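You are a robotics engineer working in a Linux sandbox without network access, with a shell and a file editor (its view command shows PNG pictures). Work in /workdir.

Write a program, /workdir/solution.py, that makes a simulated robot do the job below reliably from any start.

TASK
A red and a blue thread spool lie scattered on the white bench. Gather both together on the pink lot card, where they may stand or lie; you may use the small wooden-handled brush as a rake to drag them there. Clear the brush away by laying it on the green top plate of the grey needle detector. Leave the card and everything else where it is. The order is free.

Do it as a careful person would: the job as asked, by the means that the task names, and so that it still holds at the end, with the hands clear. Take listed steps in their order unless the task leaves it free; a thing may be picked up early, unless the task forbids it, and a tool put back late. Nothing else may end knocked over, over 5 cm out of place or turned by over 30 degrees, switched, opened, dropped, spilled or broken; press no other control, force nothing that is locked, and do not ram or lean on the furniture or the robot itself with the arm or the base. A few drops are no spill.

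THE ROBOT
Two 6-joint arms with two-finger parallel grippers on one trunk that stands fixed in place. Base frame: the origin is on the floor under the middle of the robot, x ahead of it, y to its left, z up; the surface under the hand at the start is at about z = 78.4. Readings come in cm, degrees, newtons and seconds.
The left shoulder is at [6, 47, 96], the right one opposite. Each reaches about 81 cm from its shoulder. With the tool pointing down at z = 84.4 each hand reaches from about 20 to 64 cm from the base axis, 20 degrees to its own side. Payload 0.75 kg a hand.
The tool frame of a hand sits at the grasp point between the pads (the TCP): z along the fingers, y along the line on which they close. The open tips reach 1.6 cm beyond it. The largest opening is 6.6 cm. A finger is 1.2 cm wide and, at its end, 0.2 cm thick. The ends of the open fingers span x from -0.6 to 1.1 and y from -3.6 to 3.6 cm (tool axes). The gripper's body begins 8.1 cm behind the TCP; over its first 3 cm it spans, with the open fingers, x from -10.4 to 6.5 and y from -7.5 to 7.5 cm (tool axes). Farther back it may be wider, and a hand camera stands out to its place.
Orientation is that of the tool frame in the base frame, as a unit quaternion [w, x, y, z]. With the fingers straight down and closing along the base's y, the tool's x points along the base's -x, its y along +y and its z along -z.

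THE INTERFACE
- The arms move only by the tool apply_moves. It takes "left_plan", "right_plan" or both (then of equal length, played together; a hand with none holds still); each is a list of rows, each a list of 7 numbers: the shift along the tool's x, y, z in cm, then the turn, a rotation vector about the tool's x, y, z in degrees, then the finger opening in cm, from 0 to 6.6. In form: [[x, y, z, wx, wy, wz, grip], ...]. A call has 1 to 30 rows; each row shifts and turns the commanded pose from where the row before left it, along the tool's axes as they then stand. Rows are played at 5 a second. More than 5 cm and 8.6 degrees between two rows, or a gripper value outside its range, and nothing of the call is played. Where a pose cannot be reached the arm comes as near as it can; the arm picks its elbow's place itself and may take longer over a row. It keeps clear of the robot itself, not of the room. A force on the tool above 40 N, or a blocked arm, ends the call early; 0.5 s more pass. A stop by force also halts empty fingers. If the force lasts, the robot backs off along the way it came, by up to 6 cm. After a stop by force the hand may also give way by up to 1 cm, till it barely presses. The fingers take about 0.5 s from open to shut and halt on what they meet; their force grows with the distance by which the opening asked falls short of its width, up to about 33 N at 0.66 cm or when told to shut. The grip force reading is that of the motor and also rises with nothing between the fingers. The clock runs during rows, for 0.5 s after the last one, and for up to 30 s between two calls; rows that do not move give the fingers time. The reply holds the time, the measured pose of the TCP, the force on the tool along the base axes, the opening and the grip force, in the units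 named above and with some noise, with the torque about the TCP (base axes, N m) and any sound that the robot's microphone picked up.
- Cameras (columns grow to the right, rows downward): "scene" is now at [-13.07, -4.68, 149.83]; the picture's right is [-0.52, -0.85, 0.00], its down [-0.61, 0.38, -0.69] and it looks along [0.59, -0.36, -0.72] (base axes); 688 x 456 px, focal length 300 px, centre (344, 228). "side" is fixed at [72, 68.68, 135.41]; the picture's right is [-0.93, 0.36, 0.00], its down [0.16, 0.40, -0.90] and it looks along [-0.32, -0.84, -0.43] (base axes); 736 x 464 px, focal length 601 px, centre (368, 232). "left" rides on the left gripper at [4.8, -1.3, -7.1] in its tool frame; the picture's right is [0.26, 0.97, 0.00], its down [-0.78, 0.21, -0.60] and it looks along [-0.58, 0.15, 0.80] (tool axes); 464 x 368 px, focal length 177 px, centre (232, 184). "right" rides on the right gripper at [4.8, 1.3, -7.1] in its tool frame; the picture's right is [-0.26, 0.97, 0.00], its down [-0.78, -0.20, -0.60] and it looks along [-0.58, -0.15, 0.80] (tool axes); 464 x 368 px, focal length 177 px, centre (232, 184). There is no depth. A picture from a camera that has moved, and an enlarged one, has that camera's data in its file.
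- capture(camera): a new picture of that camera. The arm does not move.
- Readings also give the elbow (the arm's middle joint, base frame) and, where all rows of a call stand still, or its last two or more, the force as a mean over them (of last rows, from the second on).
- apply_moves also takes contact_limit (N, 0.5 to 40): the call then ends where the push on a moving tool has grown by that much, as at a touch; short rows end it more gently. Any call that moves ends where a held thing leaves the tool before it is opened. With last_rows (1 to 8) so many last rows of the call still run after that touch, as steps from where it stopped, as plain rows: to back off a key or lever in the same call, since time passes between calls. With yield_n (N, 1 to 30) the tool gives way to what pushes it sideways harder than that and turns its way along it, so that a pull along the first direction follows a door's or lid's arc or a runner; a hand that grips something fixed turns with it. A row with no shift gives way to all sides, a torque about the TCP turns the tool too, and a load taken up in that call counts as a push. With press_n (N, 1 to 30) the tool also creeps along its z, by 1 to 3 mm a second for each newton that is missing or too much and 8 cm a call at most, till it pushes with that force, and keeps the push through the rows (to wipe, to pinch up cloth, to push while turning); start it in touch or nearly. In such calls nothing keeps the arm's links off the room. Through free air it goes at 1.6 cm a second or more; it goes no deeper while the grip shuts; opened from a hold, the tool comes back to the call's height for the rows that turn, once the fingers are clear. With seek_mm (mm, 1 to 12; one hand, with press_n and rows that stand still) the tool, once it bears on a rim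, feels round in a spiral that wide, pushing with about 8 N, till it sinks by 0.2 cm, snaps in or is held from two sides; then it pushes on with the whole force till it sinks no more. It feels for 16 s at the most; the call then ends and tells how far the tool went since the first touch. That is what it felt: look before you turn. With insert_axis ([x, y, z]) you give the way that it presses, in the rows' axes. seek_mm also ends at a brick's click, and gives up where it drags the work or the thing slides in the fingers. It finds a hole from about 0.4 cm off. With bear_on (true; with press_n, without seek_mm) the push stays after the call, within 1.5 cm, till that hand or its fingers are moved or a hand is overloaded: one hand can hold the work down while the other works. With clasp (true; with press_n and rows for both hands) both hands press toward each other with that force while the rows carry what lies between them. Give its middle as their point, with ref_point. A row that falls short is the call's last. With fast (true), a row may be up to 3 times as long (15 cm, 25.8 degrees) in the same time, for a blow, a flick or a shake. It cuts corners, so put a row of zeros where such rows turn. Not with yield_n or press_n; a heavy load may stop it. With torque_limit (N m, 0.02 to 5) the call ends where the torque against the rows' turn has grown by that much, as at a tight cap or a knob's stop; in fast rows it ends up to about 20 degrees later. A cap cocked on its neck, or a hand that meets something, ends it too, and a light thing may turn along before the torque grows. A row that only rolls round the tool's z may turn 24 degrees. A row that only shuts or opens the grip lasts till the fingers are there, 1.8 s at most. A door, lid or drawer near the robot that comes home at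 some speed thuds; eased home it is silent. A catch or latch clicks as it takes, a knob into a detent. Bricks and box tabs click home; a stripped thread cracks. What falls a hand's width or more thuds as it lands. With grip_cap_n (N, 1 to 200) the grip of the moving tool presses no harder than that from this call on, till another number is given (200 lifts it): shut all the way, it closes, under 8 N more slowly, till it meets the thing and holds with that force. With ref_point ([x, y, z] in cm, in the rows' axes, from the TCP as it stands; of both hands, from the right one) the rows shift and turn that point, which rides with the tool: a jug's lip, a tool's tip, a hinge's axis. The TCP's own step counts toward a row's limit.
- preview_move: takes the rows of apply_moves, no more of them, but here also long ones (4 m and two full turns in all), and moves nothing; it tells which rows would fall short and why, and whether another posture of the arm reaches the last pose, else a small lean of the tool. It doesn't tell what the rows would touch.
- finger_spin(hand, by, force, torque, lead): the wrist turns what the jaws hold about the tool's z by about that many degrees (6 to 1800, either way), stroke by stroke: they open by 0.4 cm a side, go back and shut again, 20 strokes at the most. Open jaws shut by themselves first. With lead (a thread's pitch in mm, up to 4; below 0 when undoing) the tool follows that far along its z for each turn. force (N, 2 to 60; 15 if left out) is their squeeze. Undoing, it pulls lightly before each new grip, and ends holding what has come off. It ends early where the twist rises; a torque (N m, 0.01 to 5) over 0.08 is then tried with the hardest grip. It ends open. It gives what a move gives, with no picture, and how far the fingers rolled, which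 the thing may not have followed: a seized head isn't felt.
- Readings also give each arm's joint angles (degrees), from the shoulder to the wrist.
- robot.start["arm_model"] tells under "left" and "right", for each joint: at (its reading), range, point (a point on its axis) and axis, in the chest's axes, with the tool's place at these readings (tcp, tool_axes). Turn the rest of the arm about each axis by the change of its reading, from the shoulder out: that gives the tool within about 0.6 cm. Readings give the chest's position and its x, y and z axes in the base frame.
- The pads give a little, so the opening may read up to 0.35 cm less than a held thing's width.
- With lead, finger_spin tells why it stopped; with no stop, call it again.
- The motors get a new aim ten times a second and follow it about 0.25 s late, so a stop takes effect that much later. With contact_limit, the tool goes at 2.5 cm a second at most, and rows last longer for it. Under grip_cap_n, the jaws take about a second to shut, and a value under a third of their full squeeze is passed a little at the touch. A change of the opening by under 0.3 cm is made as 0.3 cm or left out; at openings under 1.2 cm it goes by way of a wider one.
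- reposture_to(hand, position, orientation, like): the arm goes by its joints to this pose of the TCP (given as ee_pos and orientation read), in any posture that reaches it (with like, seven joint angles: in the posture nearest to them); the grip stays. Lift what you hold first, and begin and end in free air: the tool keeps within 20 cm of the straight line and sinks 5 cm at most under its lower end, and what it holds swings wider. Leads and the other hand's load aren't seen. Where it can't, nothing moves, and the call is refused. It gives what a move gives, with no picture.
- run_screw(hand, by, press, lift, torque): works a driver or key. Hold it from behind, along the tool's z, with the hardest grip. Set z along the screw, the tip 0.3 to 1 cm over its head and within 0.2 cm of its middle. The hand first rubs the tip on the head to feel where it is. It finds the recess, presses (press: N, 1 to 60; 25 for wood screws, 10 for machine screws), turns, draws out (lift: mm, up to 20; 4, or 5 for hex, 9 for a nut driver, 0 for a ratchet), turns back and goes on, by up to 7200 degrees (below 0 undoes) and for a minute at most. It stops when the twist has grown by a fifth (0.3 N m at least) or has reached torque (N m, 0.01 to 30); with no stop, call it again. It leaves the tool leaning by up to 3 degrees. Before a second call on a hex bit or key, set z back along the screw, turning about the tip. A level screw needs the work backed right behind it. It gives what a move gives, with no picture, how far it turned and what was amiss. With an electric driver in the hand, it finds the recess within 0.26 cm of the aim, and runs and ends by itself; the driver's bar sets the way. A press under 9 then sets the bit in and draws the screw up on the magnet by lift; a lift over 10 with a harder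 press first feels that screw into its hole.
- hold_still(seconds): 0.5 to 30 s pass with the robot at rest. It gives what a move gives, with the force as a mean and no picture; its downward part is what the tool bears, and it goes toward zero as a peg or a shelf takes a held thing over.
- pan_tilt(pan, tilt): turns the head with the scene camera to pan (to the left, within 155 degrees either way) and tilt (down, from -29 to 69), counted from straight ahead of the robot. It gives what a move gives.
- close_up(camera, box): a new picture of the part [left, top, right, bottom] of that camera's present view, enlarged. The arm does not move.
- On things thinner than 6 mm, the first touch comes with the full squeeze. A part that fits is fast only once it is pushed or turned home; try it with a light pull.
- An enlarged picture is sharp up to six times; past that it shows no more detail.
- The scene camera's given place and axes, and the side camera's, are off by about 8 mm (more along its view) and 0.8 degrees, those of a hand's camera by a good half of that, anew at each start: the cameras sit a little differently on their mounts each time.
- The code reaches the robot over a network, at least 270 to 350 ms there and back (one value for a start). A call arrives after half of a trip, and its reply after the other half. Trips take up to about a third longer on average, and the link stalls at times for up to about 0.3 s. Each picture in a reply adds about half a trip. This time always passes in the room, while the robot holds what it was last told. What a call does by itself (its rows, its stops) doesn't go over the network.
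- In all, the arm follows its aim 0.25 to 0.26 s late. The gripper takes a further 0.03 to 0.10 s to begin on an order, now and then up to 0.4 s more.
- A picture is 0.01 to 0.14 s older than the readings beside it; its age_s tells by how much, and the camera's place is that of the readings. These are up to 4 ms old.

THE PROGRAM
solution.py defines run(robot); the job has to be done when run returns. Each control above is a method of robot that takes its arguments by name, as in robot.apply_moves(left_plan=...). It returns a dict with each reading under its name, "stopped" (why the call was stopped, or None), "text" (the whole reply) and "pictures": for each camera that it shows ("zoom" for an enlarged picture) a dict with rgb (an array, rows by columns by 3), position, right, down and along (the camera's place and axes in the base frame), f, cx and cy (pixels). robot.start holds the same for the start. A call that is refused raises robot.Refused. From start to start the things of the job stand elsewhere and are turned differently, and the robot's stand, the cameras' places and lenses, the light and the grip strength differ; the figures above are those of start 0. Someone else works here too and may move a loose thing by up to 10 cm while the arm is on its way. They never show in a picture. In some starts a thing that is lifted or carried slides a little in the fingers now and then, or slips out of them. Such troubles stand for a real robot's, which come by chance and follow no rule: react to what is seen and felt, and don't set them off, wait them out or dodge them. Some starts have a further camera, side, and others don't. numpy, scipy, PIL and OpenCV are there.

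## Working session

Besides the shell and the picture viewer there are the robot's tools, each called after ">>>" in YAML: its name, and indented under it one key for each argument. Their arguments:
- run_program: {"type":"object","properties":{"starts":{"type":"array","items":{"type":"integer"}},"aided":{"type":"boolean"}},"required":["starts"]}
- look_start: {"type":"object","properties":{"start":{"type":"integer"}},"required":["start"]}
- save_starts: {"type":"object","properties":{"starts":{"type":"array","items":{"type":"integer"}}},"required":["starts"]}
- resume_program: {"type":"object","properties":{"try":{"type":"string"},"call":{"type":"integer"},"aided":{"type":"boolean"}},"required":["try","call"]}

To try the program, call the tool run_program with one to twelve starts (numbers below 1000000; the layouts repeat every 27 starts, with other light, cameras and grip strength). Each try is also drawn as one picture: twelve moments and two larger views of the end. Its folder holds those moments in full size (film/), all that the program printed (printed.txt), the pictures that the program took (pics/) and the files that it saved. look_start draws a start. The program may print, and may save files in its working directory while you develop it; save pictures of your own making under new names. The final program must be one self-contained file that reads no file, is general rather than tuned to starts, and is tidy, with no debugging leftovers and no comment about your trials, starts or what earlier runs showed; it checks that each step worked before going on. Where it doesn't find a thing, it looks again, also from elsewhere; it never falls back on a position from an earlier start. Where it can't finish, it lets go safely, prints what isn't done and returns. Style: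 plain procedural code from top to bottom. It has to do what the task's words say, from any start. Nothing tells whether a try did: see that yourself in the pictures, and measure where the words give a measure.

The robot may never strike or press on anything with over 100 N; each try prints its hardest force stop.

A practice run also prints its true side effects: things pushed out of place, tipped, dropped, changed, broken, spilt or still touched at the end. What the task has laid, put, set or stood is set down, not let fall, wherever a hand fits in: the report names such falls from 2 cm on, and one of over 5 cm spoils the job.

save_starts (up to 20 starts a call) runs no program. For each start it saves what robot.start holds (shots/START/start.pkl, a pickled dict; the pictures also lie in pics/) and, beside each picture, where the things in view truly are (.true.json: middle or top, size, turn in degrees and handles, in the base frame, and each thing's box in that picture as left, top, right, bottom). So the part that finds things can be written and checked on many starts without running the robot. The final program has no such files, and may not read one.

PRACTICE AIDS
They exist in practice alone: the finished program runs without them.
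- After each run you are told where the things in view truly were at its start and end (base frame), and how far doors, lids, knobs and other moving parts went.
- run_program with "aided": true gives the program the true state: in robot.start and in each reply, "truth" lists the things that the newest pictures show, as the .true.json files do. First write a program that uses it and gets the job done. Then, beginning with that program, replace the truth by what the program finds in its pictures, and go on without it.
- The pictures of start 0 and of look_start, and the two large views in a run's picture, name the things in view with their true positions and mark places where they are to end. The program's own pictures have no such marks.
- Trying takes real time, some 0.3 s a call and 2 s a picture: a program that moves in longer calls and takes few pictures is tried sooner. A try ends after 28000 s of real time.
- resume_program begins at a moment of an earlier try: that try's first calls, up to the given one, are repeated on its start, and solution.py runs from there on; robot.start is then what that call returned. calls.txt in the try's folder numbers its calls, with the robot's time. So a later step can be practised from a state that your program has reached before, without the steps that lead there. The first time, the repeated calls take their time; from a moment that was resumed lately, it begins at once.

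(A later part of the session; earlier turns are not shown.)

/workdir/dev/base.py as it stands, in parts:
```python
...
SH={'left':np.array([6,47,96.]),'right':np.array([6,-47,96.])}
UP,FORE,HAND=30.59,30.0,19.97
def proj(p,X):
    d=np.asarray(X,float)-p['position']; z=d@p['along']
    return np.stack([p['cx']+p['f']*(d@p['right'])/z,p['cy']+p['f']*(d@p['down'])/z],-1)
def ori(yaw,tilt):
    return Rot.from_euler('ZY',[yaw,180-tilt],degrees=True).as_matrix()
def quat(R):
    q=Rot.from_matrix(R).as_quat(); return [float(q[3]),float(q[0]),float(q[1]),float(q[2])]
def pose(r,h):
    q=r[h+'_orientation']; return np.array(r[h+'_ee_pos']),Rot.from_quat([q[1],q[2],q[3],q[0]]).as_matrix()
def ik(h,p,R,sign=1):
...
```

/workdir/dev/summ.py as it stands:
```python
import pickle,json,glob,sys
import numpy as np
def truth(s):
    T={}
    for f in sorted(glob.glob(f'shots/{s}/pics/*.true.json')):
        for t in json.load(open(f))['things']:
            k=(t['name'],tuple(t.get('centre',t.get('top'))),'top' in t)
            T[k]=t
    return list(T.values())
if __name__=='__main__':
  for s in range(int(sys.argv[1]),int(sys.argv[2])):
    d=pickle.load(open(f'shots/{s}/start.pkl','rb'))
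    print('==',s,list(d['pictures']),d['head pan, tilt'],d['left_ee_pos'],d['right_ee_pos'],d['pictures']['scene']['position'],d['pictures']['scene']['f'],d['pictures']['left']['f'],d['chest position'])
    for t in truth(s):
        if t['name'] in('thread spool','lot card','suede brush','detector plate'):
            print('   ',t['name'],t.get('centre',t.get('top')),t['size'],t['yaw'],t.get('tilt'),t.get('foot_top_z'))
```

View /tmp/m1.png

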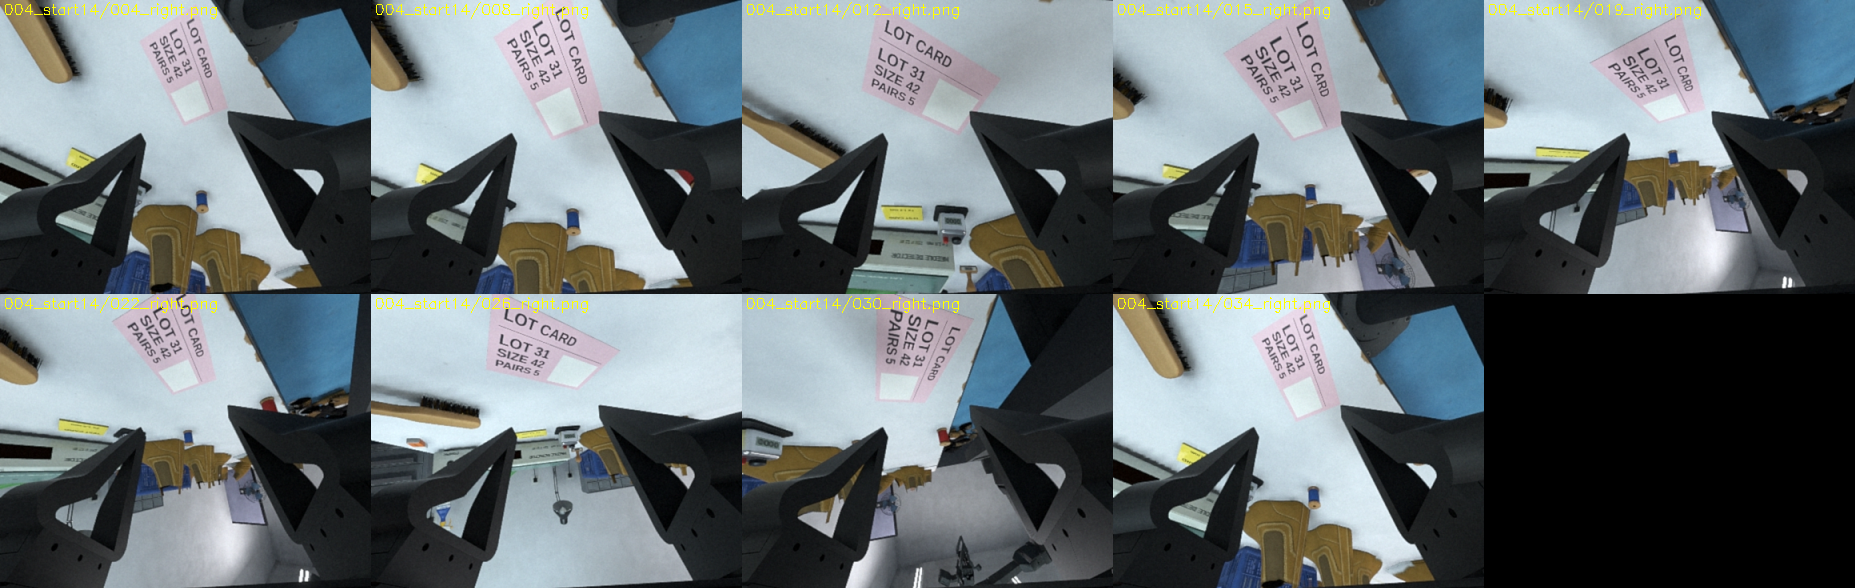

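View /tmp/m2.png

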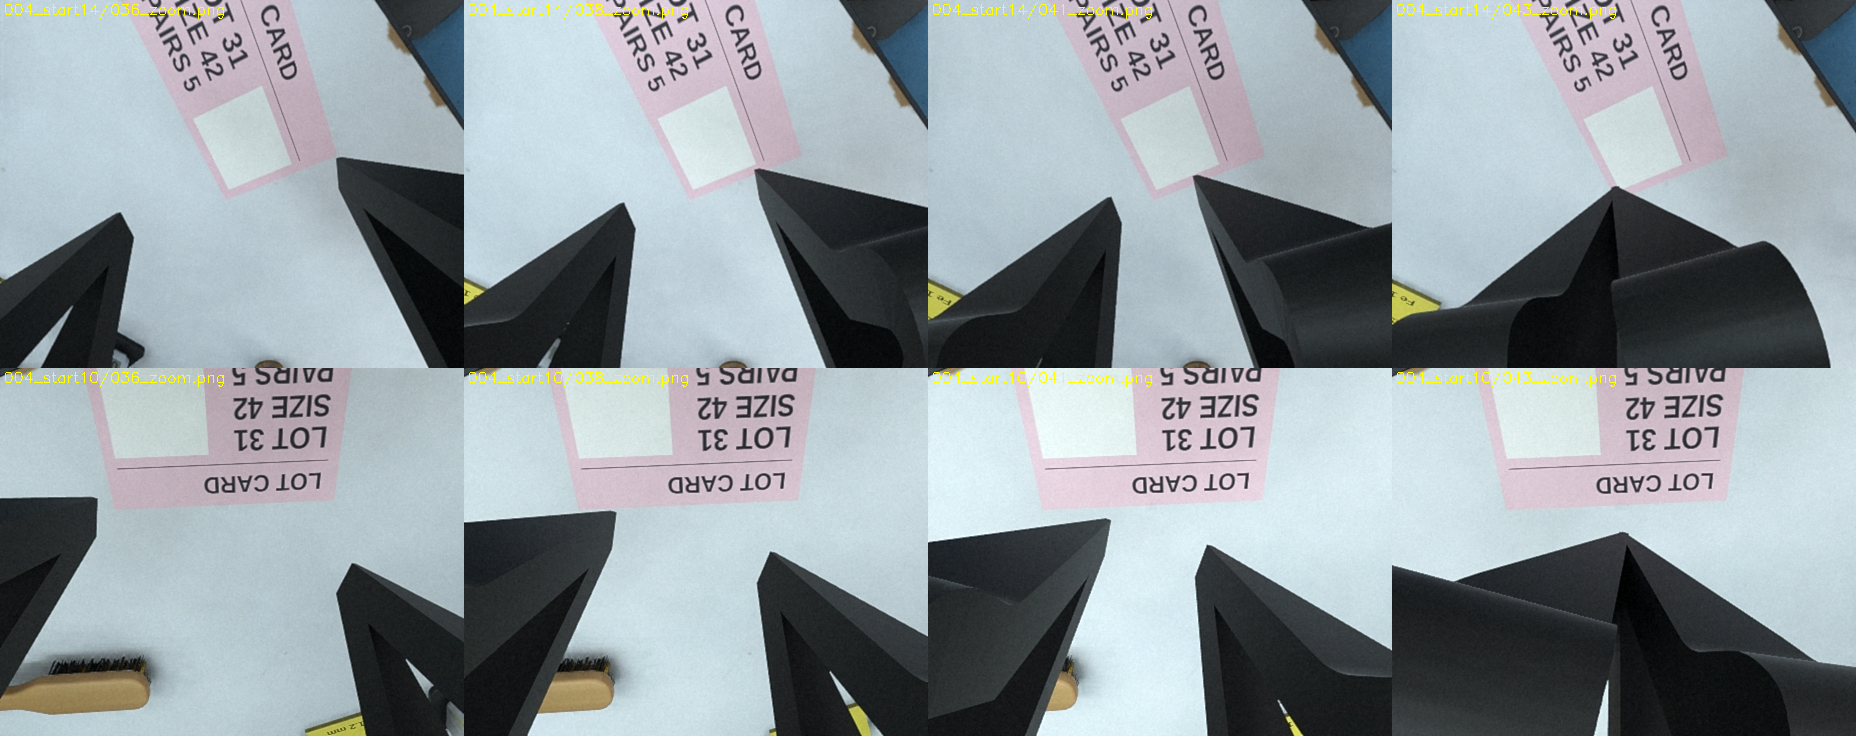

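```bash
cd /workdir; cat > dev/pnp.py <<'E'
import sys; sys.path.insert(0,'dev')
from base import *
from scipy.optimize import least_squares
np.set_printoptions(suppress=True,precision=2,linewidth=200)
def rays(p,uv):
    return p['along']+np.outer((uv[:,0]+.5-p['cx'])/p['f'],p['right'])+np.outer((uv[:,1]+.5-p['cy'])/p['f'],p['down'])
for d in sys.argv[1:]:
    log,tips=pickle.load(open(d+'/log.pkl','rb')); print(d)
    for e in log:
        p=e['pic']; im=cv2.GaussianBlur(p['rgb'].astype(np.float32),(0,0),.8)
        v=im.min(2); w=np.median(im[v>np.percentile(v,75)],0); n=im/w
        pk=((n[...,0]-n[...,1])/(n[...,1]+.01)>.08)&(n[...,2]>.92*n[...,1])&(n.min(2)>.55)
        k,lab,st,_=cv2.connectedComponentsWithStats(pk.astype(np.uint8)); m=(lab==1+st[1:,4].argmax()).astype(np.uint8)
        c=max(cv2.findContours(m,cv2.RETR_EXTERNAL,cv2.CHAIN_APPROX_NONE)[0],key=len)[:,0]
        dark=cv2.dilate((n.max(2)<.45).astype(np.uint8),np.ones((7,7)))
        c=c[(c[:,1]>1)&(dark[c[:,1],c[:,0]]==0)].astype(float)
        D=rays(p,c); C=np.array(e['card']['centre']); Rc=Rot.from_euler('z',e['card']['yaw'],degrees=True).as_matrix()
        tp,tR=pose(e['r'],e['h'])
        def res(x):
            E=Rot.from_rotvec(x[3:],degrees=True).as_matrix()
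            o=tp+x[:3]+E@(p['position']-tp); dd=D@E.T
            P=((o+dd*((C[2]-o[2])/dd[:,2])[:,None])-C)@Rc
            return np.maximum(abs(P[:,0])-6.35,abs(P[:,1])-3.8)
        s=least_squares(res,np.zeros(6),loss='soft_l1',f_scale=.1,x_scale=[1,1,1,3,3,3])
        print(np.array(e['r'][e['h']+'_joint angles']).round(),'dp',s.x[:3],'rot',s.x[3:],'| tool dp',tR.T@s.x[:3],'rot',tR.T@s.x[3:],'rms %.3f'%np.sqrt(np.mean(s.fun**2)), 'cut' if m[0].any() else '')
E
python3 dev/pnp.py runs/004_start{6,10,14}
```

```text
runs/004_start6
[ 24.   2.   0. 114.  -0.  64.   0.] dp [-0.05 -0.27 -0.32] rot [ 0.43 -0.46 -4.39] | tool dp [ 0.15 -0.23  0.32] rot [-0.22 -0.58  4.39] rms 0.027 
[ 24.   7.   0. 119.  -0.  54.   0.] dp [ 0.18 -0.42 -0.5 ] rot [ 0.79  0.18 -4.59] | tool dp [-0.   -0.46  0.5 ] rot [-0.79 -0.14  4.59] rms 0.021 cut
[ 21.   7.   0. 120.   0.  54.  37.] dp [-0.27 -0.45 -0.51] rot [ 0.9   0.24 -4.58] | tool dp [ 0.13 -0.5   0.52] rot [-0.86  0.53  4.57] rms 0.023 
[ 24.  -6.   0. 140.   0.  27.  -0.] dp [ 0.44 -0.55 -0.43] rot [ 1.95  0.54 -4.65] | tool dp [-0.04 -0.68  0.47] rot [-0.43 -0.29  5.04] rms 0.024 cut
[ 24. -16.   0. 159.   1.  -2.  -1.] dp [ 0.61 -0.6  -0.3 ] rot [ 2.56  0.82 -4.47] | tool dp [-0.06 -0.8   0.44] rot [ 0.69 -0.27  5.16] rms 0.030 cut
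[ 24. -28.   0. 155.   0.  14.  -0.] dp [ 0.25 -1.07 -0.17] rot [ 3.99  0.53 -3.55] | tool dp [ 0.27 -1.08  0.01] rot [-0.85 -1.11  5.18] rms 1.146 cut
[ 53.  -7.   0. 147. -61.  43. 117.] dp [-0.14 -0.92 -0.57] rot [ 2.97  0.49 -4.37] | tool dp [ 0.27 -0.92  0.52] rot [0.67 1.33 5.09] rms 0.029 
[  -6.   -7.    0.  147.   61.   43. -117.] dp [ 0.63 -1.08 -0.09] rot [ 3.24  0.32 -4.13] | tool dp [ 0.58 -1.04 -0.38] rot [ 1.28 -2.8   4.26] rms 1.170 cut
[ 24.   2.   0. 115.  -0.  63.  -0.] dp [ 0.05 -0.36 -0.43] rot [ 0.76 -0.11 -4.4 ] | tool dp [ 0.1  -0.35  0.43] rot [-0.69 -0.39  4.4 ] rms 0.026 
runs/004_start10
[ 27.  -1.   0. 120.  -0.  61.   0.] dp [ 0.29  0.16 -0.07] rot [ 1.82 -0.5  -0.82] | tool dp [-0.19  0.27  0.07] rot [-1.86  0.36  0.82] rms 0.029 
[ 27.   5.   0. 125.  -0.  51.   0.] dp [ 0.43  0.09 -0.15] rot [ 1.69  0.   -1.17] | tool dp [-0.34  0.27  0.15] rot [-1.52  0.75  1.16] rms 0.023 
[ 29.   5.   0. 126.   0.  50. -37.] dp [ 0.85 -0.41 -0.04] rot [ 2.87  3.63 -1.28] | tool dp [-0.71  0.61  0.02] rot [2.16 4.09 1.26] rms 1.012 cut
[ 27.  -8.   0. 145.   0.  25.  -0.] dp [ 0.36 -0.26 -0.09] rot [ 1.95  0.27 -1.26] | tool dp [-0.39 -0.07  0.23] rot [-1.13  1.13  1.71] rms 0.025 
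[ 27. -18.   0. 164.   1.  -5.  -1.] dp [ 0.27 -0.43 -0.07] rot [ 1.06  0.76 -1.76] | tool dp [-0.29 -0.27  0.33] rot [0.64 1.16 1.75] rms 0.030 
[ 27. -32.   0. 160.  -1.  14.   1.] dp [ 0.36 -0.21 -0.04] rot [ 1.41  0.62 -1.36] | tool dp [-0.3  -0.03  0.28] rot [0.07 1.18 1.68] rms 0.029 
[  -6.   -8.    0.  151.   63.   44. -123.] dp [-0.23 -0.79 -0.02] rot [ 0.69  0.63 -2.01] | tool dp [-0.47 -0.52  0.42] rot [1.52 0.9  1.34] rms 0.031 cut
[ 60.  -8.   0. 151. -63.  44. 123.] dp [ 0.79 -1.01  0.77] rot [ 2.61 -0.04  0.5 ] | tool dp [-0.91 -1.16 -0.27] rot [-2.27 -0.64  1.22] rms 1.119 cut
[ 27.  -1.   0. 121.  -0.  60.   0.] dp [ 0.41  0.15 -0.1 ] rot [ 1.81 -0.1  -0.84] | tool dp [-0.3   0.32  0.1 ] rot [-1.67  0.73  0.83] rms 0.030 
runs/004_start14
[51. 24.  0. 85. -0. 72.  0.] dp [-0.54 -0.3   0.69] rot [-2.71 -1.69  1.29] | tool dp [ 0.59  0.23 -0.68] rot [ 3.03  1.05 -1.24] rms 0.032 
[52. 28.  0. 89. -0. 64.  0.] dp [-0.45 -0.37  0.6 ] rot [-2.72 -1.63  1.49] | tool dp [ 0.58  0.12 -0.6 ] rot [ 2.99  1.1  -1.46] rms 0.026 cut
[50. 28.  0. 90.  0. 63. 38.] dp [-0.62 -0.21  0.69] rot [-1.38 -1.85  1.53] | tool dp [ 0.66 -0.08 -0.68] rot [ 1.76 -1.53 -1.49] rms 1.000 
[ 52.  15.   0. 116.  -0.  31.   1.] dp [-0.54 -0.59  0.18] rot [-1.52 -0.94  2.  ] | tool dp [ 0.7   0.05 -0.42] rot [ 0.99  0.59 -2.42] rms 0.026 cut
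[ 52.   7.   0. 137.   0.  -2.  -0.] dp [-0.83 -0.52 -0.15] rot [-1.39 -0.73  2.35] | tool dp [ 0.82  0.34 -0.45] rot [-0.32  0.64 -2.74] rms 0.039 
[ 52.  -1.   0. 135.   0.   9.  -0.] dp [-0.9  -0.59 -0.  ] rot [-1.62 -1.15  2.21] | tool dp [ 0.81  0.34 -0.62] rot [ 0.16  0.56 -2.91] rms 0.207 cut
[ 71.  12.   0. 125. -61.  39. 107.] dp [-0.6   0.18  0.3 ] rot [-1.33 -2.12  1.53] | tool dp [ 0.24  0.29 -0.58] rot [ 0.38 -1.83 -2.26] rms 0.032 cut
[  32.   12.    0.  125.   62.   39. -108.] dp [-0.39 -0.78 -0.12] rot [-0.41 -0.02  2.8 ] | tool dp [ 0.67  0.41 -0.39] rot [-1.78  0.44 -2.15] rms 0.033 cut
[52. 24.  0. 86.  0. 71. -0.] dp [-0.58 -0.28  0.68] rot [-2.82 -1.91  1.32] | tool dp [ 0.59  0.28 -0.67] rot [ 3.27  1.02 -1.27] rms 0.032 
```

```bash
cd /workdir; cat > dev/reach.py <<'E'
import sys; sys.path.insert(0,'dev')
from base import *
from summ import truth
np.set_printoptions(suppress=True,precision=1,linewidth=200)
for s in range(27):
    T=truth(s); pl=[t for t in T if t['name']=='detector plate'][0]; b=[t for t in T if t['name']=='suede brush'][0]
    C=np.array(pl['top']); a=np.radians(pl['yaw']); U=np.array([np.cos(a),np.sin(a),0]); V=np.array([-np.sin(a),np.cos(a),0])
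    h='left' if C[1]>0 else 'right'
    out=f'{s:2d} {h[0]} '
    u,v,y=np.meshgrid(np.arange(-16,16.1,.5),np.arange(-8,8.1,.25),np.radians(np.arange(-90,91,5)),indexing='ij')
    P=C+u[...,None]*U+v[...,None]*V+[0,0,2.6+3]; D=np.stack([np.cos(y),np.sin(y),0*y],-1); N=np.stack([-np.sin(y),np.cos(y),0*y],-1)
    for name,sg in (('headnear',1),('handlenear',-1)):
        m=np.full(u.shape,99.)
        for l,w in((-6,1.3),(-6,-1.3),(10,.8),(10,-.8)):
            Q=P+sg*l*D+w*N-C
            m=np.minimum(m,np.minimum(19-abs(Q@U),9.5-abs(Q@V)))
        out+=name+' '
        for t in (25,30,35,40,45):
            W=P-HAND*(D*np.sin(np.radians(t))-np.array([0,0,np.cos(np.radians(t))]))
            ok=np.linalg.norm(W-SH[h],axis=-1)<59.5
            out+='%4.1f '%(m[ok].max() if ok.any() else -9)
        yaw=b['yaw']+(180 if sg==1 else 0)
        g=np.array(b['centre'])+2*np.array([np.cos(np.radians(b['yaw'])),np.sin(np.radians(b['yaw'])),0])+[0,0,1.2]
        q=ik(h,g,ori(yaw,38)); out+='%-34s'%(str(None if q is None else q[[0,1,3,4,5,6]].round().astype(int)))
    print(out)
E
python3 dev/reach.py; python3 - <<'E'
import sys; sys.path.insert(0,'/workdir/dev')
import os; os.chdir('/workdir')
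from summ import truth
import numpy as np, collections
D=collections.defaultdict(list)
for s in range(27):
    T=truth(s); pl=[t for t in T if t['name']=='detector plate'][0]
    C=np.array(pl['top']); a=np.radians(pl['yaw']+90); R=np.array([[np.cos(a),-np.sin(a),0],[np.sin(a),np.cos(a),0],[0,0,1]])
    for t in T:
        if 'centre' in t: D[t['name']+str(t.get('size',''))].append((np.array(t['centre'])-C)@R)
for k,v in D.items():
    v=np.array(v)
    if len(v)>3: print(k,len(v),v.min(0).round(1),v.max(0).round(1))
E
```

```text
 0 r headnear -1.8 -0.0  1.5  1.9  2.3 [ 16  29 110  -2  79 178]         handlenear -5.5 -3.9 -2.2 -0.7  0.8 [  11    2  163  168   23 -175]   
 1 r headnear -0.6  0.9  1.9  2.5  3.1 [ 60  34 104 -21  76 157]         handlenear -3.6 -2.3 -0.9  0.5  1.5 [  27   16  142   83   35 -142]   
 2 r headnear  3.3  4.5  5.4  6.4  7.3 [ 58  23 122 -96  12 112]         handlenear  1.0  2.0  3.2  4.2  5.4 [  49   61   45    8  111 -168]   
 3 l headnear -0.9  0.9  1.7  2.4  2.8 None                              handlenear -4.1 -2.8 -1.2  0.3  1.5 [ 45  35  97 -45  14  57]         
 4 l headnear -2.5 -0.8  0.9  1.6  1.9 [  14   57   53   34   88 -121]   handlenear -6.4 -4.7 -3.0 -1.5  0.0 [ 39  46  75 -42  67 111]         
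 5 r headnear  0.1  1.5  2.1  2.9  3.5 [  23    7  155  113   27 -152]   handlenear -3.0 -1.6 -0.2  1.2  2.0 [ 47  30 108 -12  79 167]         
 6 r headnear -1.8 -0.0  1.5  1.8  2.2 [  -8   36   95    5   86 -173]   handlenear -5.7 -4.0 -2.3 -0.8  0.7 [   2    9  151 -143   20  160]   
 7 r headnear -1.3  0.4  1.5  2.3  2.8 [ 40  14 143 -92  30 140]         handlenear -4.3 -3.1 -1.5 -0.1  1.2 [  13   36   98   17   81 -160]   
 8 r headnear -1.0  0.6  1.7  2.5  3.0 [  32   17  137   86   31 -135]   handlenear -3.7 -2.5 -1.0  0.2  1.3 [ 58  39  92 -18  83 158]         
 9 l headnear -2.8 -1.0  0.7  1.5  1.9 [  22   42   83   19   88 -154]   handlenear -6.7 -5.0 -3.3 -1.8 -0.3 [ 47  19 129 -76  32 124]         
10 l headnear -3.5 -1.8 -0.3  1.5  1.8 [  21   38   95   50   52 -113]   handlenear -7.5 -5.7 -4.2 -2.5 -1.0 [ 47  56  59 -30  91 133]         
11 r headnear -1.5  0.2  1.5  2.1  2.6 [   4   41   88   22   83 -151]   handlenear -4.4 -3.1 -1.7 -0.2  1.0 [ 32  21 128 -71  36 128]         
12 r headnear  0.6  1.7  2.4  3.2  3.7 [ 40  30 113 -61  42 120]         handlenear -2.4 -1.3  0.2  1.5  2.1 [  14   48   74   26   87 -144]   
13 l headnear  0.7  1.7  2.4  2.8  3.3 [  59   11  147 -117   23  147]   handlenear -2.9 -1.5  0.1  1.5  2.1 [  41   37   95   10   85 -168]   
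14 r headnear -1.5  0.2  1.5  1.9  2.6 [ 32  44  82  -8  91 170]         handlenear -4.9 -3.6 -1.9 -0.4  1.0 [  20   16  140  127   19 -149]   
15 r headnear -2.5 -0.8  1.0  1.8  2.3 [  21   12  145  114   23 -144]   handlenear -5.9 -4.4 -2.9 -1.2  0.3 [ 39  39  91 -11  87 167]         
16 l headnear  0.2  1.5  2.3  3.1  3.5 [  21   36   99   50   53 -118]   handlenear -2.7 -1.7 -0.1  1.3  1.9 [ 49  50  71 -31  84 134]         
17 l headnear -1.3  0.5  1.5  2.0  2.5 [ 44  40  89 -38  70 128]         handlenear -5.0 -3.4 -1.8 -0.3  1.2 [  13   38   93   42   65 -126]   
18 l headnear -1.1  0.4  1.5  2.2  2.9 [ 66  29 114 -60  43 122]         handlenear -4.2 -2.9 -1.5 -0.0  1.3 [  38   46   79   26   84 -144]   
19 r headnear -0.4  1.2  2.0  2.8  3.3 [  31   47   74   13   96 -162]   handlenear -3.1 -2.0 -0.5  0.8  1.7 [ 48  17 132 -93  22 124]         
20 r headnear -3.5 -1.8 -0.3  1.5  1.7 [ -32   33  106   32   69 -145]   handlenear -7.5 -5.8 -4.3 -2.5 -1.0 [  5  24 125 -56  48 136]         
21 r headnear -3.5 -1.8 -0.1  1.4  1.8 [  -8   31  109   39   63 -138]   handlenear -7.1 -5.5 -3.9 -2.4 -0.9 [ 29  29 114 -45  58 136]         
22 r headnear  2.3  3.1  4.0  4.6  5.0 [   3   22  127  180    7 -180]   handlenear  0.3  1.3  2.1  3.2  4.0 [  3  59  51   0 108 180]         
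23 r headnear -1.3  0.5  1.6  2.1  2.7 [ 49  29 109 -16  77 163]         handlenear -4.7 -3.3 -1.7 -0.0  1.3 [  18    8  152   95   31 -146]   
24 r headnear  0.7  1.8  2.6  3.1  3.6 [   8   29  113   40   62 -140]   handlenear -2.3 -1.1  0.3  1.6  2.4 [ 46  27 118 -45  57 138]         
25 r headnear  0.9  1.8  2.6  3.1  3.6 [   0   17  136   44   54 -149]   handlenear -2.3 -1.1  0.4  1.6  2.4 [ 51  17 135 -42  56 149]         
26 r headnear  0.5  1.6  2.4  3.0  3.5 [   3   24  123   38   60 -147]   handlenear -2.6 -1.5  0.1  1.5  2.1 [ 47  21 131 -49  52 144]         
thread spool[2.8, 2.8, 4.3] 54 [-52.6  10.6  -6. ] [-25.8  49.3  -5.9]
suede brush[16.0, 3.2, 2.8] 27 [-47.8 -18.6  -6.8] [-27.1  -2.6  -6.7]
lot card[12.7, 7.6, 0.1] 27 [-48.3  -1.7  -8.2] [-29.6  25.5  -8.1]
count key 23 [-22.2  16.6  -3.1] [-17.4  24.6  -3. ]
zero key 15 [-22.1  14.6  -3.1] [-17.5  22.5  -3. ]
single boot upper from beside the counter 16 [-16.4  31.2  -1.5] [-10.7  39.2  -1.4]
tally counter[6.8, 6.0, 4.8] 22 [-22.2  15.8  -5.8] [-17.5  23.7  -5.7]
eraser[6.2, 2.2, 1.2] 23 [-22.9 -21.6  -7.6] [-19.2 -13.8  -7.5]
detector power key 16 [-12.9 -16.2  -3.2] [-12.6 -15.9  -3.2]
detector test card[8.5, 5.4, 0.5] 25 [-20.9   5.8  -7.9] [-16.7  13.7  -7.8]
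single boot upper from before the crate 5 [-17.4  52.6  -1.5] [-12.2  55.2  -1.5]
needle detector[42.0, 24.0, 8.2] 4 [-0.8 -0.  -4.1] [-0.8  0.1 -4. ]
```

```bash
cd /workdir; cat > dev/tips.py <<'E'
import sys; sys.path.insert(0,'dev')
from base import *
np.set_printoptions(suppress=True,precision=3,linewidth=200)
out=[]
for h in('left','right'):
    ims=[];
    for s in range(40):
        d=pickle.load(open(f'shots/{s}/start.pkl','rb')); p=d['pictures'][h]
        ims.append(p['rgb'].max(2)<60)
    tp,tR=pose(d,h); print(h,tR.T@(p['position']-tp),tR.T@p['right'],tR.T@p['down'],tR.T@p['along'])
    m=np.mean(ims,0); m=cv2.resize(m,None,fx=4,fy=4,interpolation=cv2.INTER_CUBIC)
    im=cv2.cvtColor((255*(1-m.clip(0,1))).astype(np.uint8),cv2.COLOR_GRAY2BGR)
    cv2.drawContours(im,cv2.findContours((m>.5).astype(np.uint8),cv2.RETR_LIST,cv2.CHAIN_APPROX_NONE)[0],-1,(0,255,0),1)
    for y in(3.3,-3.3,3.5,-3.5):
        for x in(.6,-.6):
            u=proj(p,tp+tR@[x,y,1.6])*4; cv2.circle(im,tuple(u.astype(int)),2,(0,0,255),-1)
    out.append(im[400:900,450:1400])
cv2.imwrite('/tmp/m1.png',np.hstack(out))
for d in('runs/004_start6','runs/004_start10','runs/004_start14'):
    log,tips=pickle.load(open(d+'/log.pkl','rb')); h=log[0]['h']
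    for r,p in tips:
        m=(cv2.GaussianBlur(p['rgb'],(0,0),1).max(2)<120).astype(np.uint8)
        print(d,h,r[h+'_finger_gap'],p['f'],p['cx'],p['cy'])
        for c in cv2.findContours(m,cv2.RETR_EXTERNAL,cv2.CHAIN_APPROX_NONE)[0]:
            if cv2.contourArea(c)>5000: print('   ',cv2.approxPolyDP(c,1.5,True)[:,0].tolist())
E
python3 dev/tips.py
```

```text
left [ 4.647 -1.011 -6.844] [0.255 0.967 0.   ] [-0.776  0.205 -0.596] [-0.576  0.152  0.803]
right [ 4.751  1.377 -7.231] [-0.255  0.967  0.002] [-0.777 -0.204 -0.595] [-0.575 -0.154  0.803]
runs/004_start6 right 6.59 353.5 232.0 248.0
    [[125, 209], [118, 210], [0, 278], [0, 367], [22, 367], [64, 319], [66, 322], [42, 367], [116, 367], [139, 236]]
    [[380, 144], [381, 183], [463, 319], [463, 148], [395, 143]]
runs/004_start6 right 4.01 353.5 232.0 248.0
    [[169, 197], [163, 199], [0, 302], [0, 367], [86, 367], [99, 347], [101, 348], [92, 367], [168, 367], [182, 236], [182, 225]]
    [[325, 158], [329, 194], [391, 328], [390, 332], [371, 330], [355, 332], [337, 367], [363, 367], [364, 353], [371, 348], [378, 352], [384, 351], [391, 354], [380, 356], [385, 367], [463, 367], [463, 175], [336, 157]]
runs/004_start6 right 2.51 353.5 232.0 248.0
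    [[197, 191], [190, 193], [0, 321], [0, 367], [200, 367], [208, 220]]
    [[296, 165], [295, 171], [302, 205], [352, 332], [352, 337], [337, 367], [463, 367], [463, 197], [304, 165]]
runs/004_start6 right 0.0 353.5 232.0 248.0
    [[463, 251], [453, 253], [432, 248], [399, 233], [248, 178], [243, 178], [62, 323], [42, 333], [0, 338], [0, 367], [263, 367], [263, 336], [282, 336], [284, 338], [291, 367], [463, 367]]
runs/004_start10 left 6.59 353.5 232.0 248.0
    [[351, 196], [336, 226], [360, 343], [309, 360], [306, 363], [361, 347], [366, 367], [448, 367], [448, 361], [454, 367], [460, 355], [457, 344], [459, 343], [463, 346], [463, 250], [356, 196]]
    [[95, 130], [0, 130], [0, 329], [4, 326], [17, 324], [35, 315], [102, 310], [115, 307], [126, 308], [136, 306], [140, 312], [146, 314], [146, 317], [150, 315], [153, 301], [148, 292], [143, 288], [130, 286], [97, 287], [94, 289], [68, 288], [43, 296], [34, 296], [22, 304], [18, 303], [24, 288], [95, 169]]
runs/004_start10 left 4.0 353.5 232.0 248.0
    [[307, 184], [293, 214], [311, 350], [311, 359], [306, 363], [311, 363], [312, 367], [396, 367], [384, 342], [385, 339], [394, 337], [404, 349], [405, 354], [419, 367], [463, 367], [463, 268]]
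    [[150, 144], [142, 143], [0, 155], [0, 367], [62, 367], [85, 316], [92, 309], [109, 309], [114, 306], [120, 307], [134, 304], [142, 307], [149, 316], [151, 300], [143, 289], [120, 288], [101, 290], [99, 288], [146, 182]]
runs/004_start10 left 2.51 353.5 232.0 248.0
    [[279, 178], [268, 207], [280, 367], [364, 367], [362, 357], [357, 351], [359, 347], [363, 349], [375, 367], [463, 367], [463, 282], [287, 180]]
    [[181, 152], [166, 152], [0, 175], [0, 367], [107, 367], [131, 306], [141, 305], [149, 315], [150, 308], [147, 295], [138, 285], [175, 187]]
runs/004_start10 left 0.0 353.5 232.0 248.0
    [[0, 198], [0, 367], [201, 367], [210, 325], [215, 312], [217, 314], [216, 367], [463, 367], [463, 300], [430, 296], [422, 293], [389, 269], [240, 171], [234, 165], [227, 165], [86, 205], [63, 214]]
runs/004_start14 right 6.6 353.5 232.0 248.0
    [[120, 213], [111, 216], [4, 280], [0, 278], [0, 367], [19, 367], [25, 357], [69, 308], [71, 309], [41, 367], [119, 367], [120, 362], [113, 357], [115, 351], [126, 357], [127, 367], [130, 367], [144, 355], [144, 347], [117, 331], [133, 239]]
    [[337, 158], [339, 190], [428, 367], [463, 367], [463, 174], [344, 157]]
    [[375, 0], [389, 21], [391, 37], [414, 57], [425, 73], [426, 82], [429, 84], [436, 103], [446, 105], [463, 128], [463, 50], [459, 53], [457, 49], [457, 42], [460, 39], [458, 29], [462, 27], [460, 23], [463, 21], [463, 0]]
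runs/004_start14 right 4.0 353.5 232.0 248.0
    [[159, 203], [153, 205], [24, 289], [0, 279], [0, 281], [6, 282], [20, 290], [17, 294], [0, 304], [0, 367], [75, 367], [75, 362], [85, 350], [86, 362], [84, 367], [155, 367], [170, 227]]
    [[292, 169], [291, 173], [297, 202], [362, 367], [463, 367], [463, 207]]
runs/004_start14 right 2.5 353.5 232.0 248.0
    [[183, 198], [175, 200], [37, 295], [0, 279], [0, 282], [32, 297], [12, 314], [0, 320], [0, 367], [183, 367], [193, 225]]
    [[265, 177], [271, 203], [326, 367], [463, 367], [463, 223], [445, 228], [438, 227], [271, 175]]
    [[375, 0], [388, 21], [390, 37], [397, 40], [397, 44], [414, 58], [425, 75], [426, 82], [436, 103], [444, 104], [463, 129], [463, 54], [459, 52], [463, 45], [460, 46], [458, 44], [459, 36], [463, 36], [460, 31], [460, 23], [463, 20], [463, 0]]
runs/004_start14 right 0.0 353.5 232.0 248.0
    [[437, 361], [430, 333], [414, 292], [399, 265], [385, 248], [373, 241], [344, 247], [334, 240], [226, 187], [221, 187], [71, 306], [19, 314], [0, 324], [0, 367], [437, 367]]
    [[373, 0], [386, 19], [396, 39], [422, 71], [425, 82], [433, 91], [436, 99], [446, 107], [463, 131], [463, 89], [459, 88], [463, 85], [463, 76], [460, 77], [458, 75], [461, 71], [458, 71], [457, 66], [459, 63], [455, 62], [456, 52], [452, 47], [452, 41], [456, 35], [452, 31], [459, 20], [459, 16], [463, 13], [463, 0]]
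```

View /tmp/m1.png

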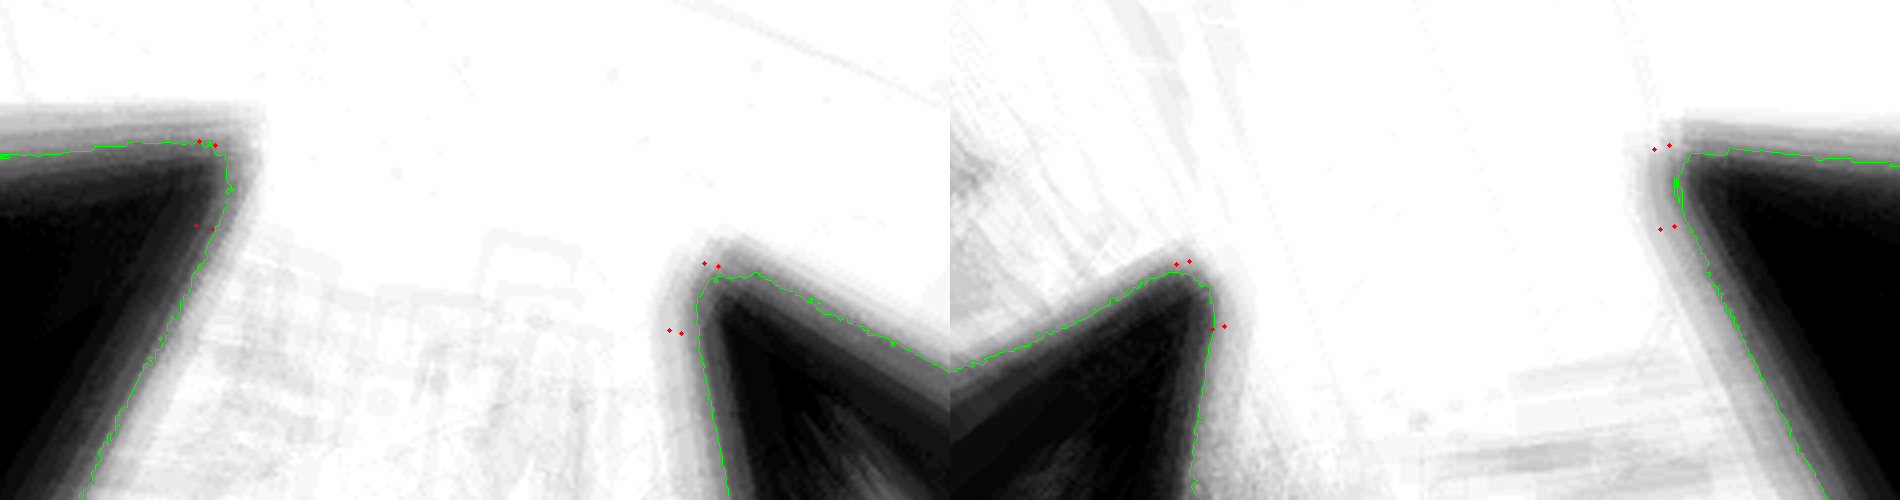

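```bash
cd /workdir; cat > dev/tips2.py <<'E'
import sys; sys.path.insert(0,'dev')
from base import *
from scipy.optimize import least_squares
np.set_printoptions(suppress=True,precision=2,linewidth=200)
# (gap, side, corner x) -> pixel
obs={'runs/004_start6':[(6.59,-1,.6,125,209),(6.59,-1,-.6,139,236),(6.59,1,.6,380,144),(6.59,1,-.6,381,183),(4.01,-1,.6,169,197),(4.01,-1,-.6,182,225),(4.01,1,.6,325,158),(4.01,1,-.6,329,194),(2.51,-1,.6,197,191),(2.51,1,.6,296,165)],
'runs/004_start10':[(6.59,1,.6,351,196),(6.59,1,-.6,336,226),(6.59,-1,.6,96,130),(6.59,-1,-.6,95,169),(4,1,.6,307,184),(4,1,-.6,293,214),(4,-1,.6,150,144),(4,-1,-.6,146,182),(2.51,1,.6,279,178),(2.51,-1,.6,181,152)],
'runs/004_start14':[(6.6,-1,.6,120,213),(6.6,-1,-.6,133,239),(6.6,1,.6,337,158),(6.6,1,-.6,339,190),(4,-1,.6,159,203),(4,-1,-.6,170,227),(4,1,.6,292,169),(4,1,-.6,297,202),(2.5,-1,.6,183,198),(2.5,1,.6,265,177)]}
for d,o in obs.items():
    log,tips=pickle.load(open(d+'/log.pkl','rb')); h=log[0]['h']; r,p=tips[0]; tp,tR=pose(r,h); o=np.array(o)
    cam=tR.T@(p['position']-tp); A=np.array([p['right'],p['down'],p['along']])@tR
    X=np.c_[o[:,2],o[:,0]/2*o[:,1],np.full(len(o),1.6)]
    def res(x):
        c=(X-cam-x)@A.T
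        return (c[:,:2]/c[:,2:]*p['f']+[p['cx'],p['cy']]-o[:,3:]-.5).ravel()
    s=least_squares(res,np.zeros(3)); print(d,'given',cam,'corr',s.x,'true',cam+s.x,s.fun.round(1)); print(A.ravel())
for h in('left','right'):
    L=[]
    for s in range(40):
        d=pickle.load(open(f'shots/{s}/start.pkl','rb')); p=d['pictures'][h]; tp,tR=pose(d,h); L.append(np.r_[tR.T@(p['position']-tp),tR.T@p['along']*57])
    print(np.mean(L,0),np.std(L,0))
E
python3 dev/tips2.py
```

```text
runs/004_start6 given [ 4.75  1.36 -7.22] corr [-0.36 -0.69  0.61] true [ 4.4   0.67 -6.61] [-1.4 -4.3  2.8  4.3 -0.6 -1.4 -0.9  3.9  0.3 -3.4  2.6  5.7 -0.3 -2.1  0.4  4.3 -0.2 -4.1 -2.1 -1.7]
[-0.26  0.97  0.   -0.78 -0.2  -0.6  -0.58 -0.15  0.8 ]
runs/004_start10 given [ 4.76 -1.05 -6.97] corr [-0.72  0.12  0.22] true [ 4.04 -0.93 -6.76] [ 1.4 -3.3 -2.9  3.3  0.7 -1.8 -0.1  4.8 -0.4 -2.9 -2.8  5.3  1.8 -1.9 -0.1  3.7  0.4 -3.7  1.3 -2.2]
[ 0.26  0.97 -0.   -0.78  0.21 -0.6  -0.58  0.15  0.8 ]
runs/004_start14 given [ 4.76  1.38 -7.25] corr [ 0.31  0.09 -0.56] true [ 5.07  1.48 -7.8 ] [-0.9 -3.3  2.2  1.4 -0.4 -0.6  1.   4.6 -0.3 -2.8  2.6  5.1 -1.7 -0.4 -0.4  2.3 -0.8 -3.5 -0.6 -2.2]
[-0.26  0.97  0.   -0.78 -0.2  -0.6  -0.58 -0.15  0.8 ]
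[  4.75  -1.04  -6.96 -32.86   8.72  45.75] [0.04 0.02 0.04 0.06 0.06 0.04]
[  4.76   1.37  -7.22 -32.85  -8.71  45.76] [0.04 0.02 0.05 0.06 0.07 0.04]
```

```bash
cd /workdir; cat dev/base.py - > solution.py <<'E'
np.set_printoptions(suppress=True,precision=2,linewidth=200)
def run(robot):
    s=robot.start; h='right'; tz=78.3
    def show(tag,r,p,R):
        a,A=pose(r,h); print(tag,r['time'],'z %.2f'%(a[2]-tz),'err',a-p,Rot.from_matrix(A@R.T).as_rotvec(degrees=True).round(1),np.round(r[h+'_joint angles'])[4:],r[h+'_wrist_force'],(r['stopped'] or '')[:150])
    def rel(d,R,n,**k):
        return robot.apply_moves(right_plan=[list(R.T@np.array(d)/n)+[0,0,0,6.6]]*n,**k)
    p0=np.array([38,-19,tz+6]); a=np.degrees(np.arctan2(28,32))
    for dy,sg in((3,-1),(8,-1),(8,1)):
        R=ori(a+dy,42); p=p0.copy(); q=ik(h,p,R,sg); print(q)
        r=robot.reposture_to(hand=h,position=(p+[0,0,1]).tolist(),orientation=quat(R),like=q.tolist()); r=rel([0,0,-1],R,1); show('at',r,p,R)
        for i in range(4):
            r=rel([0,0,3],R,2); p=p+[0,0,3]; show('up',r,p,R)
    for p,t in ((np.array([38,-19,tz+7]),0),(np.array([38,5,tz+7]),40)):
        R=ori(np.degrees(np.arctan2(p[1]+47,32)),t)
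        r=robot.reposture_to(hand=h,position=(p+[0,0,6]).tolist(),orientation=quat(R),like=ik(h,p,R).tolist()); r=rel([0,0,-6],R,3); show('at',r,p,R)
        r=rel([0,0,-2],R,2); p=p+[0,0,-2]; show('dn',r,p,R)
        r=rel([0,0,-5],R,20,contact_limit=3); show('guard',r,p,R)
        for i in range(2):
            r=rel([0,0,-.2],R,1); show('more',r,p,R)
        r=rel([0,0,5],R,3); show('up5',r,p,R)
        r=rel([0,0,-6],R,24,contact_limit=3); show('guard',r,p,R)
        r=rel([0,0,5],R,3); show('up5',r,p,R)
E
```

```text
(no output)
```

>>> run_program:
  starts: [6]
  aided: true

```text
start 6: the program ran to its end; ended at 63 s after 36 calls; force stops 0; side effects: none; picture: runs/005_start6/film.png
truly, at the start (base frame, cm): thread spool middle [48.3, -2.6, 80.5], turned -174.0 degrees; lot card top [35.3, -34.2, 78.4], turned -118.0 degrees; thread spool middle [26.9, -4.6, 80.5], turned -98.0 degrees; suede brush middle [36.9, -49.2, 79.7], turned -17.0 degrees; detector plate top [77.8, -38.7, 86.5], turned -93.0 degrees; top boot upper from the right pile of two middle [55.0, 68.3, 85.9]; bottom boot upper from the right pile of two middle [55.1, 68.3, 85.0]; leather offcut middle [40.2, 75.6, 78.4], turned -103.0 degrees; leather offcut middle [45.5, 77.2, 78.4], turned -103.0 degrees; lot card middle [35.3, -34.2, 78.4], turned -115.0 degrees; single boot upper from beside the glue smear middle [71.3, 38.9, 85.0]; top boot upper from the left pile of two middle [53.1, 88.0, 85.9]; bottom boot upper from the left pile of two middle [53.3, 88.0, 85.0]; eraser middle [54.9, -55.9, 78.9], turned -23.0 degrees; detector power key middle [64.1, -53.9, 83.3], slid to -0.0 (shut 0.0, open 0.2); detector test card middle [58.1, -28.5,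 78.6], turned -87.0 degrees
truly, at the end (base frame, cm): thread spool middle [48.3, -2.6, 80.5], turned -174.0 degrees; lot card top [35.3, -34.2, 78.4], turned -118.0 degrees; thread spool middle [26.9, -4.6, 80.5], turned -98.0 degrees; suede brush middle [36.9, -49.2, 79.7], turned -17.0 degrees; detector plate top [77.8, -38.7, 86.5], turned -93.0 degrees; top boot upper from the right pile of two middle [55.0, 68.3, 85.9]; bottom boot upper from the right pile of two middle [55.1, 68.3, 85.0]; single boot upper from beside the counter middle [64.8, -3.3, 85.0]; count key middle [57.7, -17.7, 83.5], slid to -0.0 (shut 0.0, open 0.5); leather offcut middle [40.2, 75.6, 78.4], turned -103.0 degrees; tally counter middle [57.7, -18.5, 80.7], turned -93.0 degrees; leather offcut middle [45.5, 77.2, 78.4], turned -103.0 degrees; single boot upper from before the crate middle [65.5, 16.5, 85.0]; single boot upper from beside the glue smear middle [71.3, 38.9, 85.0]; top boot upper from the left pile of two middle [53.1, 88.0, 85.9]; bottom boot upper from the left pile of two middle [53.3, 88.0, 85.0]
truly, parts that move: detector power key slides from 0 (shut) to 2 (open) mm: -0 at the start, -0 to -0 on the way, -0 at the end; count key slides from 0 (shut) to 5 (open) mm: -0 at the start, -0 to -0 on the way, -0 at the end
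err [ 0.08 -0.05  0.01] [-0.5 -0.1 -0. ] [ 132.   10. -141.] [1.6, 2.2, 4.4] 
up 28.9 z 7.15 err [-0.7  -0.44 -1.85] [-1.6  2.2  0.1] [  97.    8. -106.] [1.8, -0.2, -5.1] 
up 30.1 z 10.09 err [-0.48 -0.41 -1.91] [-1.5  2.1 -0.3] [ 56.   9. -64.] [-1.7, 2.9, -5.7] 
up 31.4 z 13.04 err [-0.42 -0.3  -1.96] [-1.6  2.  -0.1] [ 34.  14. -41.] [-1.3, 1.1, -9.3] 
up 32.7 z 16.04 err [-0.38 -0.17 -1.96] [-1.6  1.9  0.1] [ 24.  19. -31.] [-0.9, 1.2, -10.9] 
at 36.2 z 7.00 err [-0.01 -0.21  0.  ] [-0.3  0.1  0. ] [-0. 58. -0.] [3.6, 2.9, 6.7] 
dn 37.5 z 4.96 err [ 0.03 -0.14 -0.04] [-0.3  0.1  0.1] [-0. 55. -0.] [3.6, 1.4, 6.6] 
guard 41.5 z 1.61 err [ 0.09 -0.12 -3.39] [-0.3  0.1  0.2] [-0. 50. -0.] [-7.3, -5.8, 0.4] stopped in row 16 (right hand): the force on the tool changed by as much as was asked; the commanded pose now lies on the row's line, as far along as 
more 42.5 z 1.61 err [ 0.09 -0.12 -3.39] [-0.3  0.1  0.2] [-0. 50. -0.] [-6.4, -4.6, 2.8] 
more 43.6 z 1.61 err [ 0.09 -0.12 -3.39] [-0.3  0.1  0.2] [-0. 50. -0.] [-6.1, -4.1, 5.9] 
up5 45.1 z 4.90 err [-0.34 -0.45 -0.1 ] [-1.3  1.6  0.2] [ 0. 57. -0.] [-3.4, -0.9, -9.5] 
guard 46.5 z 4.93 err [-0.35 -0.48 -0.07] [-1.4  1.8  0.2] [ 0. 57. -0.] [-5.5, -5.2, -0.6] stopped in row 3 (right hand): the force on the tool changed by as much as was asked; the commanded pose now lies on the row's line, as far along as t
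up5 48.0 z 8.59 err [-0.52 -0.63  3.59] [-2.5  2.7  0.3] [ 0. 64. -0.] [-1.7, -1.3, -8.9] 
at 51.3 z 6.69 err [ 0.03 -0.18 -0.31] [-0.6  0.2 -0.2] [-1. 18.  1.] [2.3, 4.6, 5.6] 
dn 52.6 z 4.76 err [-0.02 -0.17 -0.24] [-0.4  0.2 -0.3] [-1. 16.  1.] [3.0, 4.2, 5.6] 
guard 56.3 z 1.67 err [-0.03 -0.24 -3.33] [-0.7  0.  -0.1] [-2. 12.  1.] [-2.4, -7.2, -0.7] stopped in row 14 (right hand): the force on the tool changed by as much as was asked; the commanded pose now lies on the row's line, as far along as 
more 57.4 z 1.67 err [-0.03 -0.24 -3.33] [-0.7  0.  -0.1] [-2. 12.  1.] [-5.6, -6.4, 1.3] 
more 58.4 z 1.68 err [-0.02 -0.24 -3.32] [-0.7  0.  -0.1] [-2. 12.  1.] [-4.2, -6.6, 3.8] 
up5 59.9 z 4.35 err [-0.37 -0.64 -0.65] [-2.3  1.2 -0.2] [-1. 18.  1.] [-2.2, -2.7, -9.5] 
guard 61.4 z 4.46 err [-0.27 -0.62 -0.54] [-2.3  1.  -0.1] [-1. 18.  1.] [-1.8, -4.1, -1.1] stopped in row 3 (right hand): the force on the tool changed by as much as was asked; the commanded pose now lies on the row's line, as far along as t
up5 62.8 z 7.40 err [-0.5  -0.87  2.4 ] [-4.   2.  -0.1] [-1. 25.  1.] [-1.5, -1.9, -9.5]
```

```bash
cd /workdir; head -20 $(ls -d runs/* | tail -1)/printed.txt
```

```text
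[ 39.81  12.54   0.   133.36 -20.6   -8.34  17.15]
at 4.2 z 6.02 err [ 0.12 -0.17  0.02] [-0.3  0.2  0. ] [-23.  -8.  19.] [1.8, 2.6, 5.9] 
up 5.6 z 7.16 err [-0.54 -0.48 -1.84] [-1.1  1.9 -0.4] [-51.  -4.  48.] [3.9, -1.5, -5.2] 
up 7.5 z 10.10 err [-0.43 -0.59 -1.9 ] [-1.4  2.1 -0.1] [-145.   -6.  142.] [-2.0, 2.7, -8.0] 
up 8.8 z 13.04 err [-0.41 -0.47 -1.96] [-1.6  2.  -0. ] [-164.  -11.  161.] [-0.6, 0.3, -11.1] 
up 10.1 z 16.03 err [-0.32 -0.33 -1.97] [-1.6  2.  -0. ] [-170.  -17.  167.] [-0.3, 0.1, -10.9] 
[ 37.55  12.74   0.   133.01 -47.55 -10.54  38.37]
at 14.4 z 5.93 err [ 0.09 -0.08 -0.07] [-0.3 -0.2 -0.1] [-47. -10.  38.] [0.8, 2.7, 4.2] 
up 15.7 z 7.10 err [-0.72 -0.43 -1.9 ] [-1.3  2.2 -0.1] [-80.  -8.  72.] [0.6, 0.4, -4.4] 
up 17.0 z 10.05 err [-0.53 -0.38 -1.95] [-1.4  2.  -0.2] [-122.   -9.  114.] [-3.2, 2.1, -6.6] 
up 18.4 z 13.07 err [-0.47 -0.35 -1.93] [-1.4  1.9 -0. ] [-145.  -14.  137.] [-2.3, 2.4, -9.6] 
up 19.7 z 16.05 err [-0.36 -0.23 -1.95] [-1.4  1.9 -0. ] [-156.  -19.  148.] [-1.1, 0.8, -10.6] 
[  37.55   12.74    0.    133.01  132.45   10.54 -141.63]
at 27.4 z 6.01 err [ 0.08 -0.05  0.01] [-0.5 -0.1 -0. ] [ 132.   10. -141.] [1.6, 2.2, 4.4] 
up 28.9 z 7.15 err [-0.7  -0.44 -1.85] [-1.6  2.2  0.1] [  97.    8. -106.] [1.8, -0.2, -5.1] 
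up 30.1 z 10.09 err [-0.48 -0.41 -1.91] [-1.5  2.1 -0.3] [ 56.   9. -64.] [-1.7, 2.9, -5.7] 
up 31.4 z 13.04 err [-0.42 -0.3  -1.96] [-1.6  2.  -0.1] [ 34.  14. -41.] [-1.3, 1.1, -9.3] 
up 32.7 z 16.04 err [-0.38 -0.17 -1.96] [-1.6  1.9  0.1] [ 24.  19. -31.] [-0.9, 1.2, -10.9] 
at 36.2 z 7.00 err [-0.01 -0.21  0.  ] [-0.3  0.1  0. ] [-0. 58. -0.] [3.6, 2.9, 6.7] 
dn 37.5 z 4.96 err [ 0.03 -0.14 -0.04] [-0.3  0.1  0.1] [-0. 55. -0.] [3.6, 1.4, 6.6] 
```

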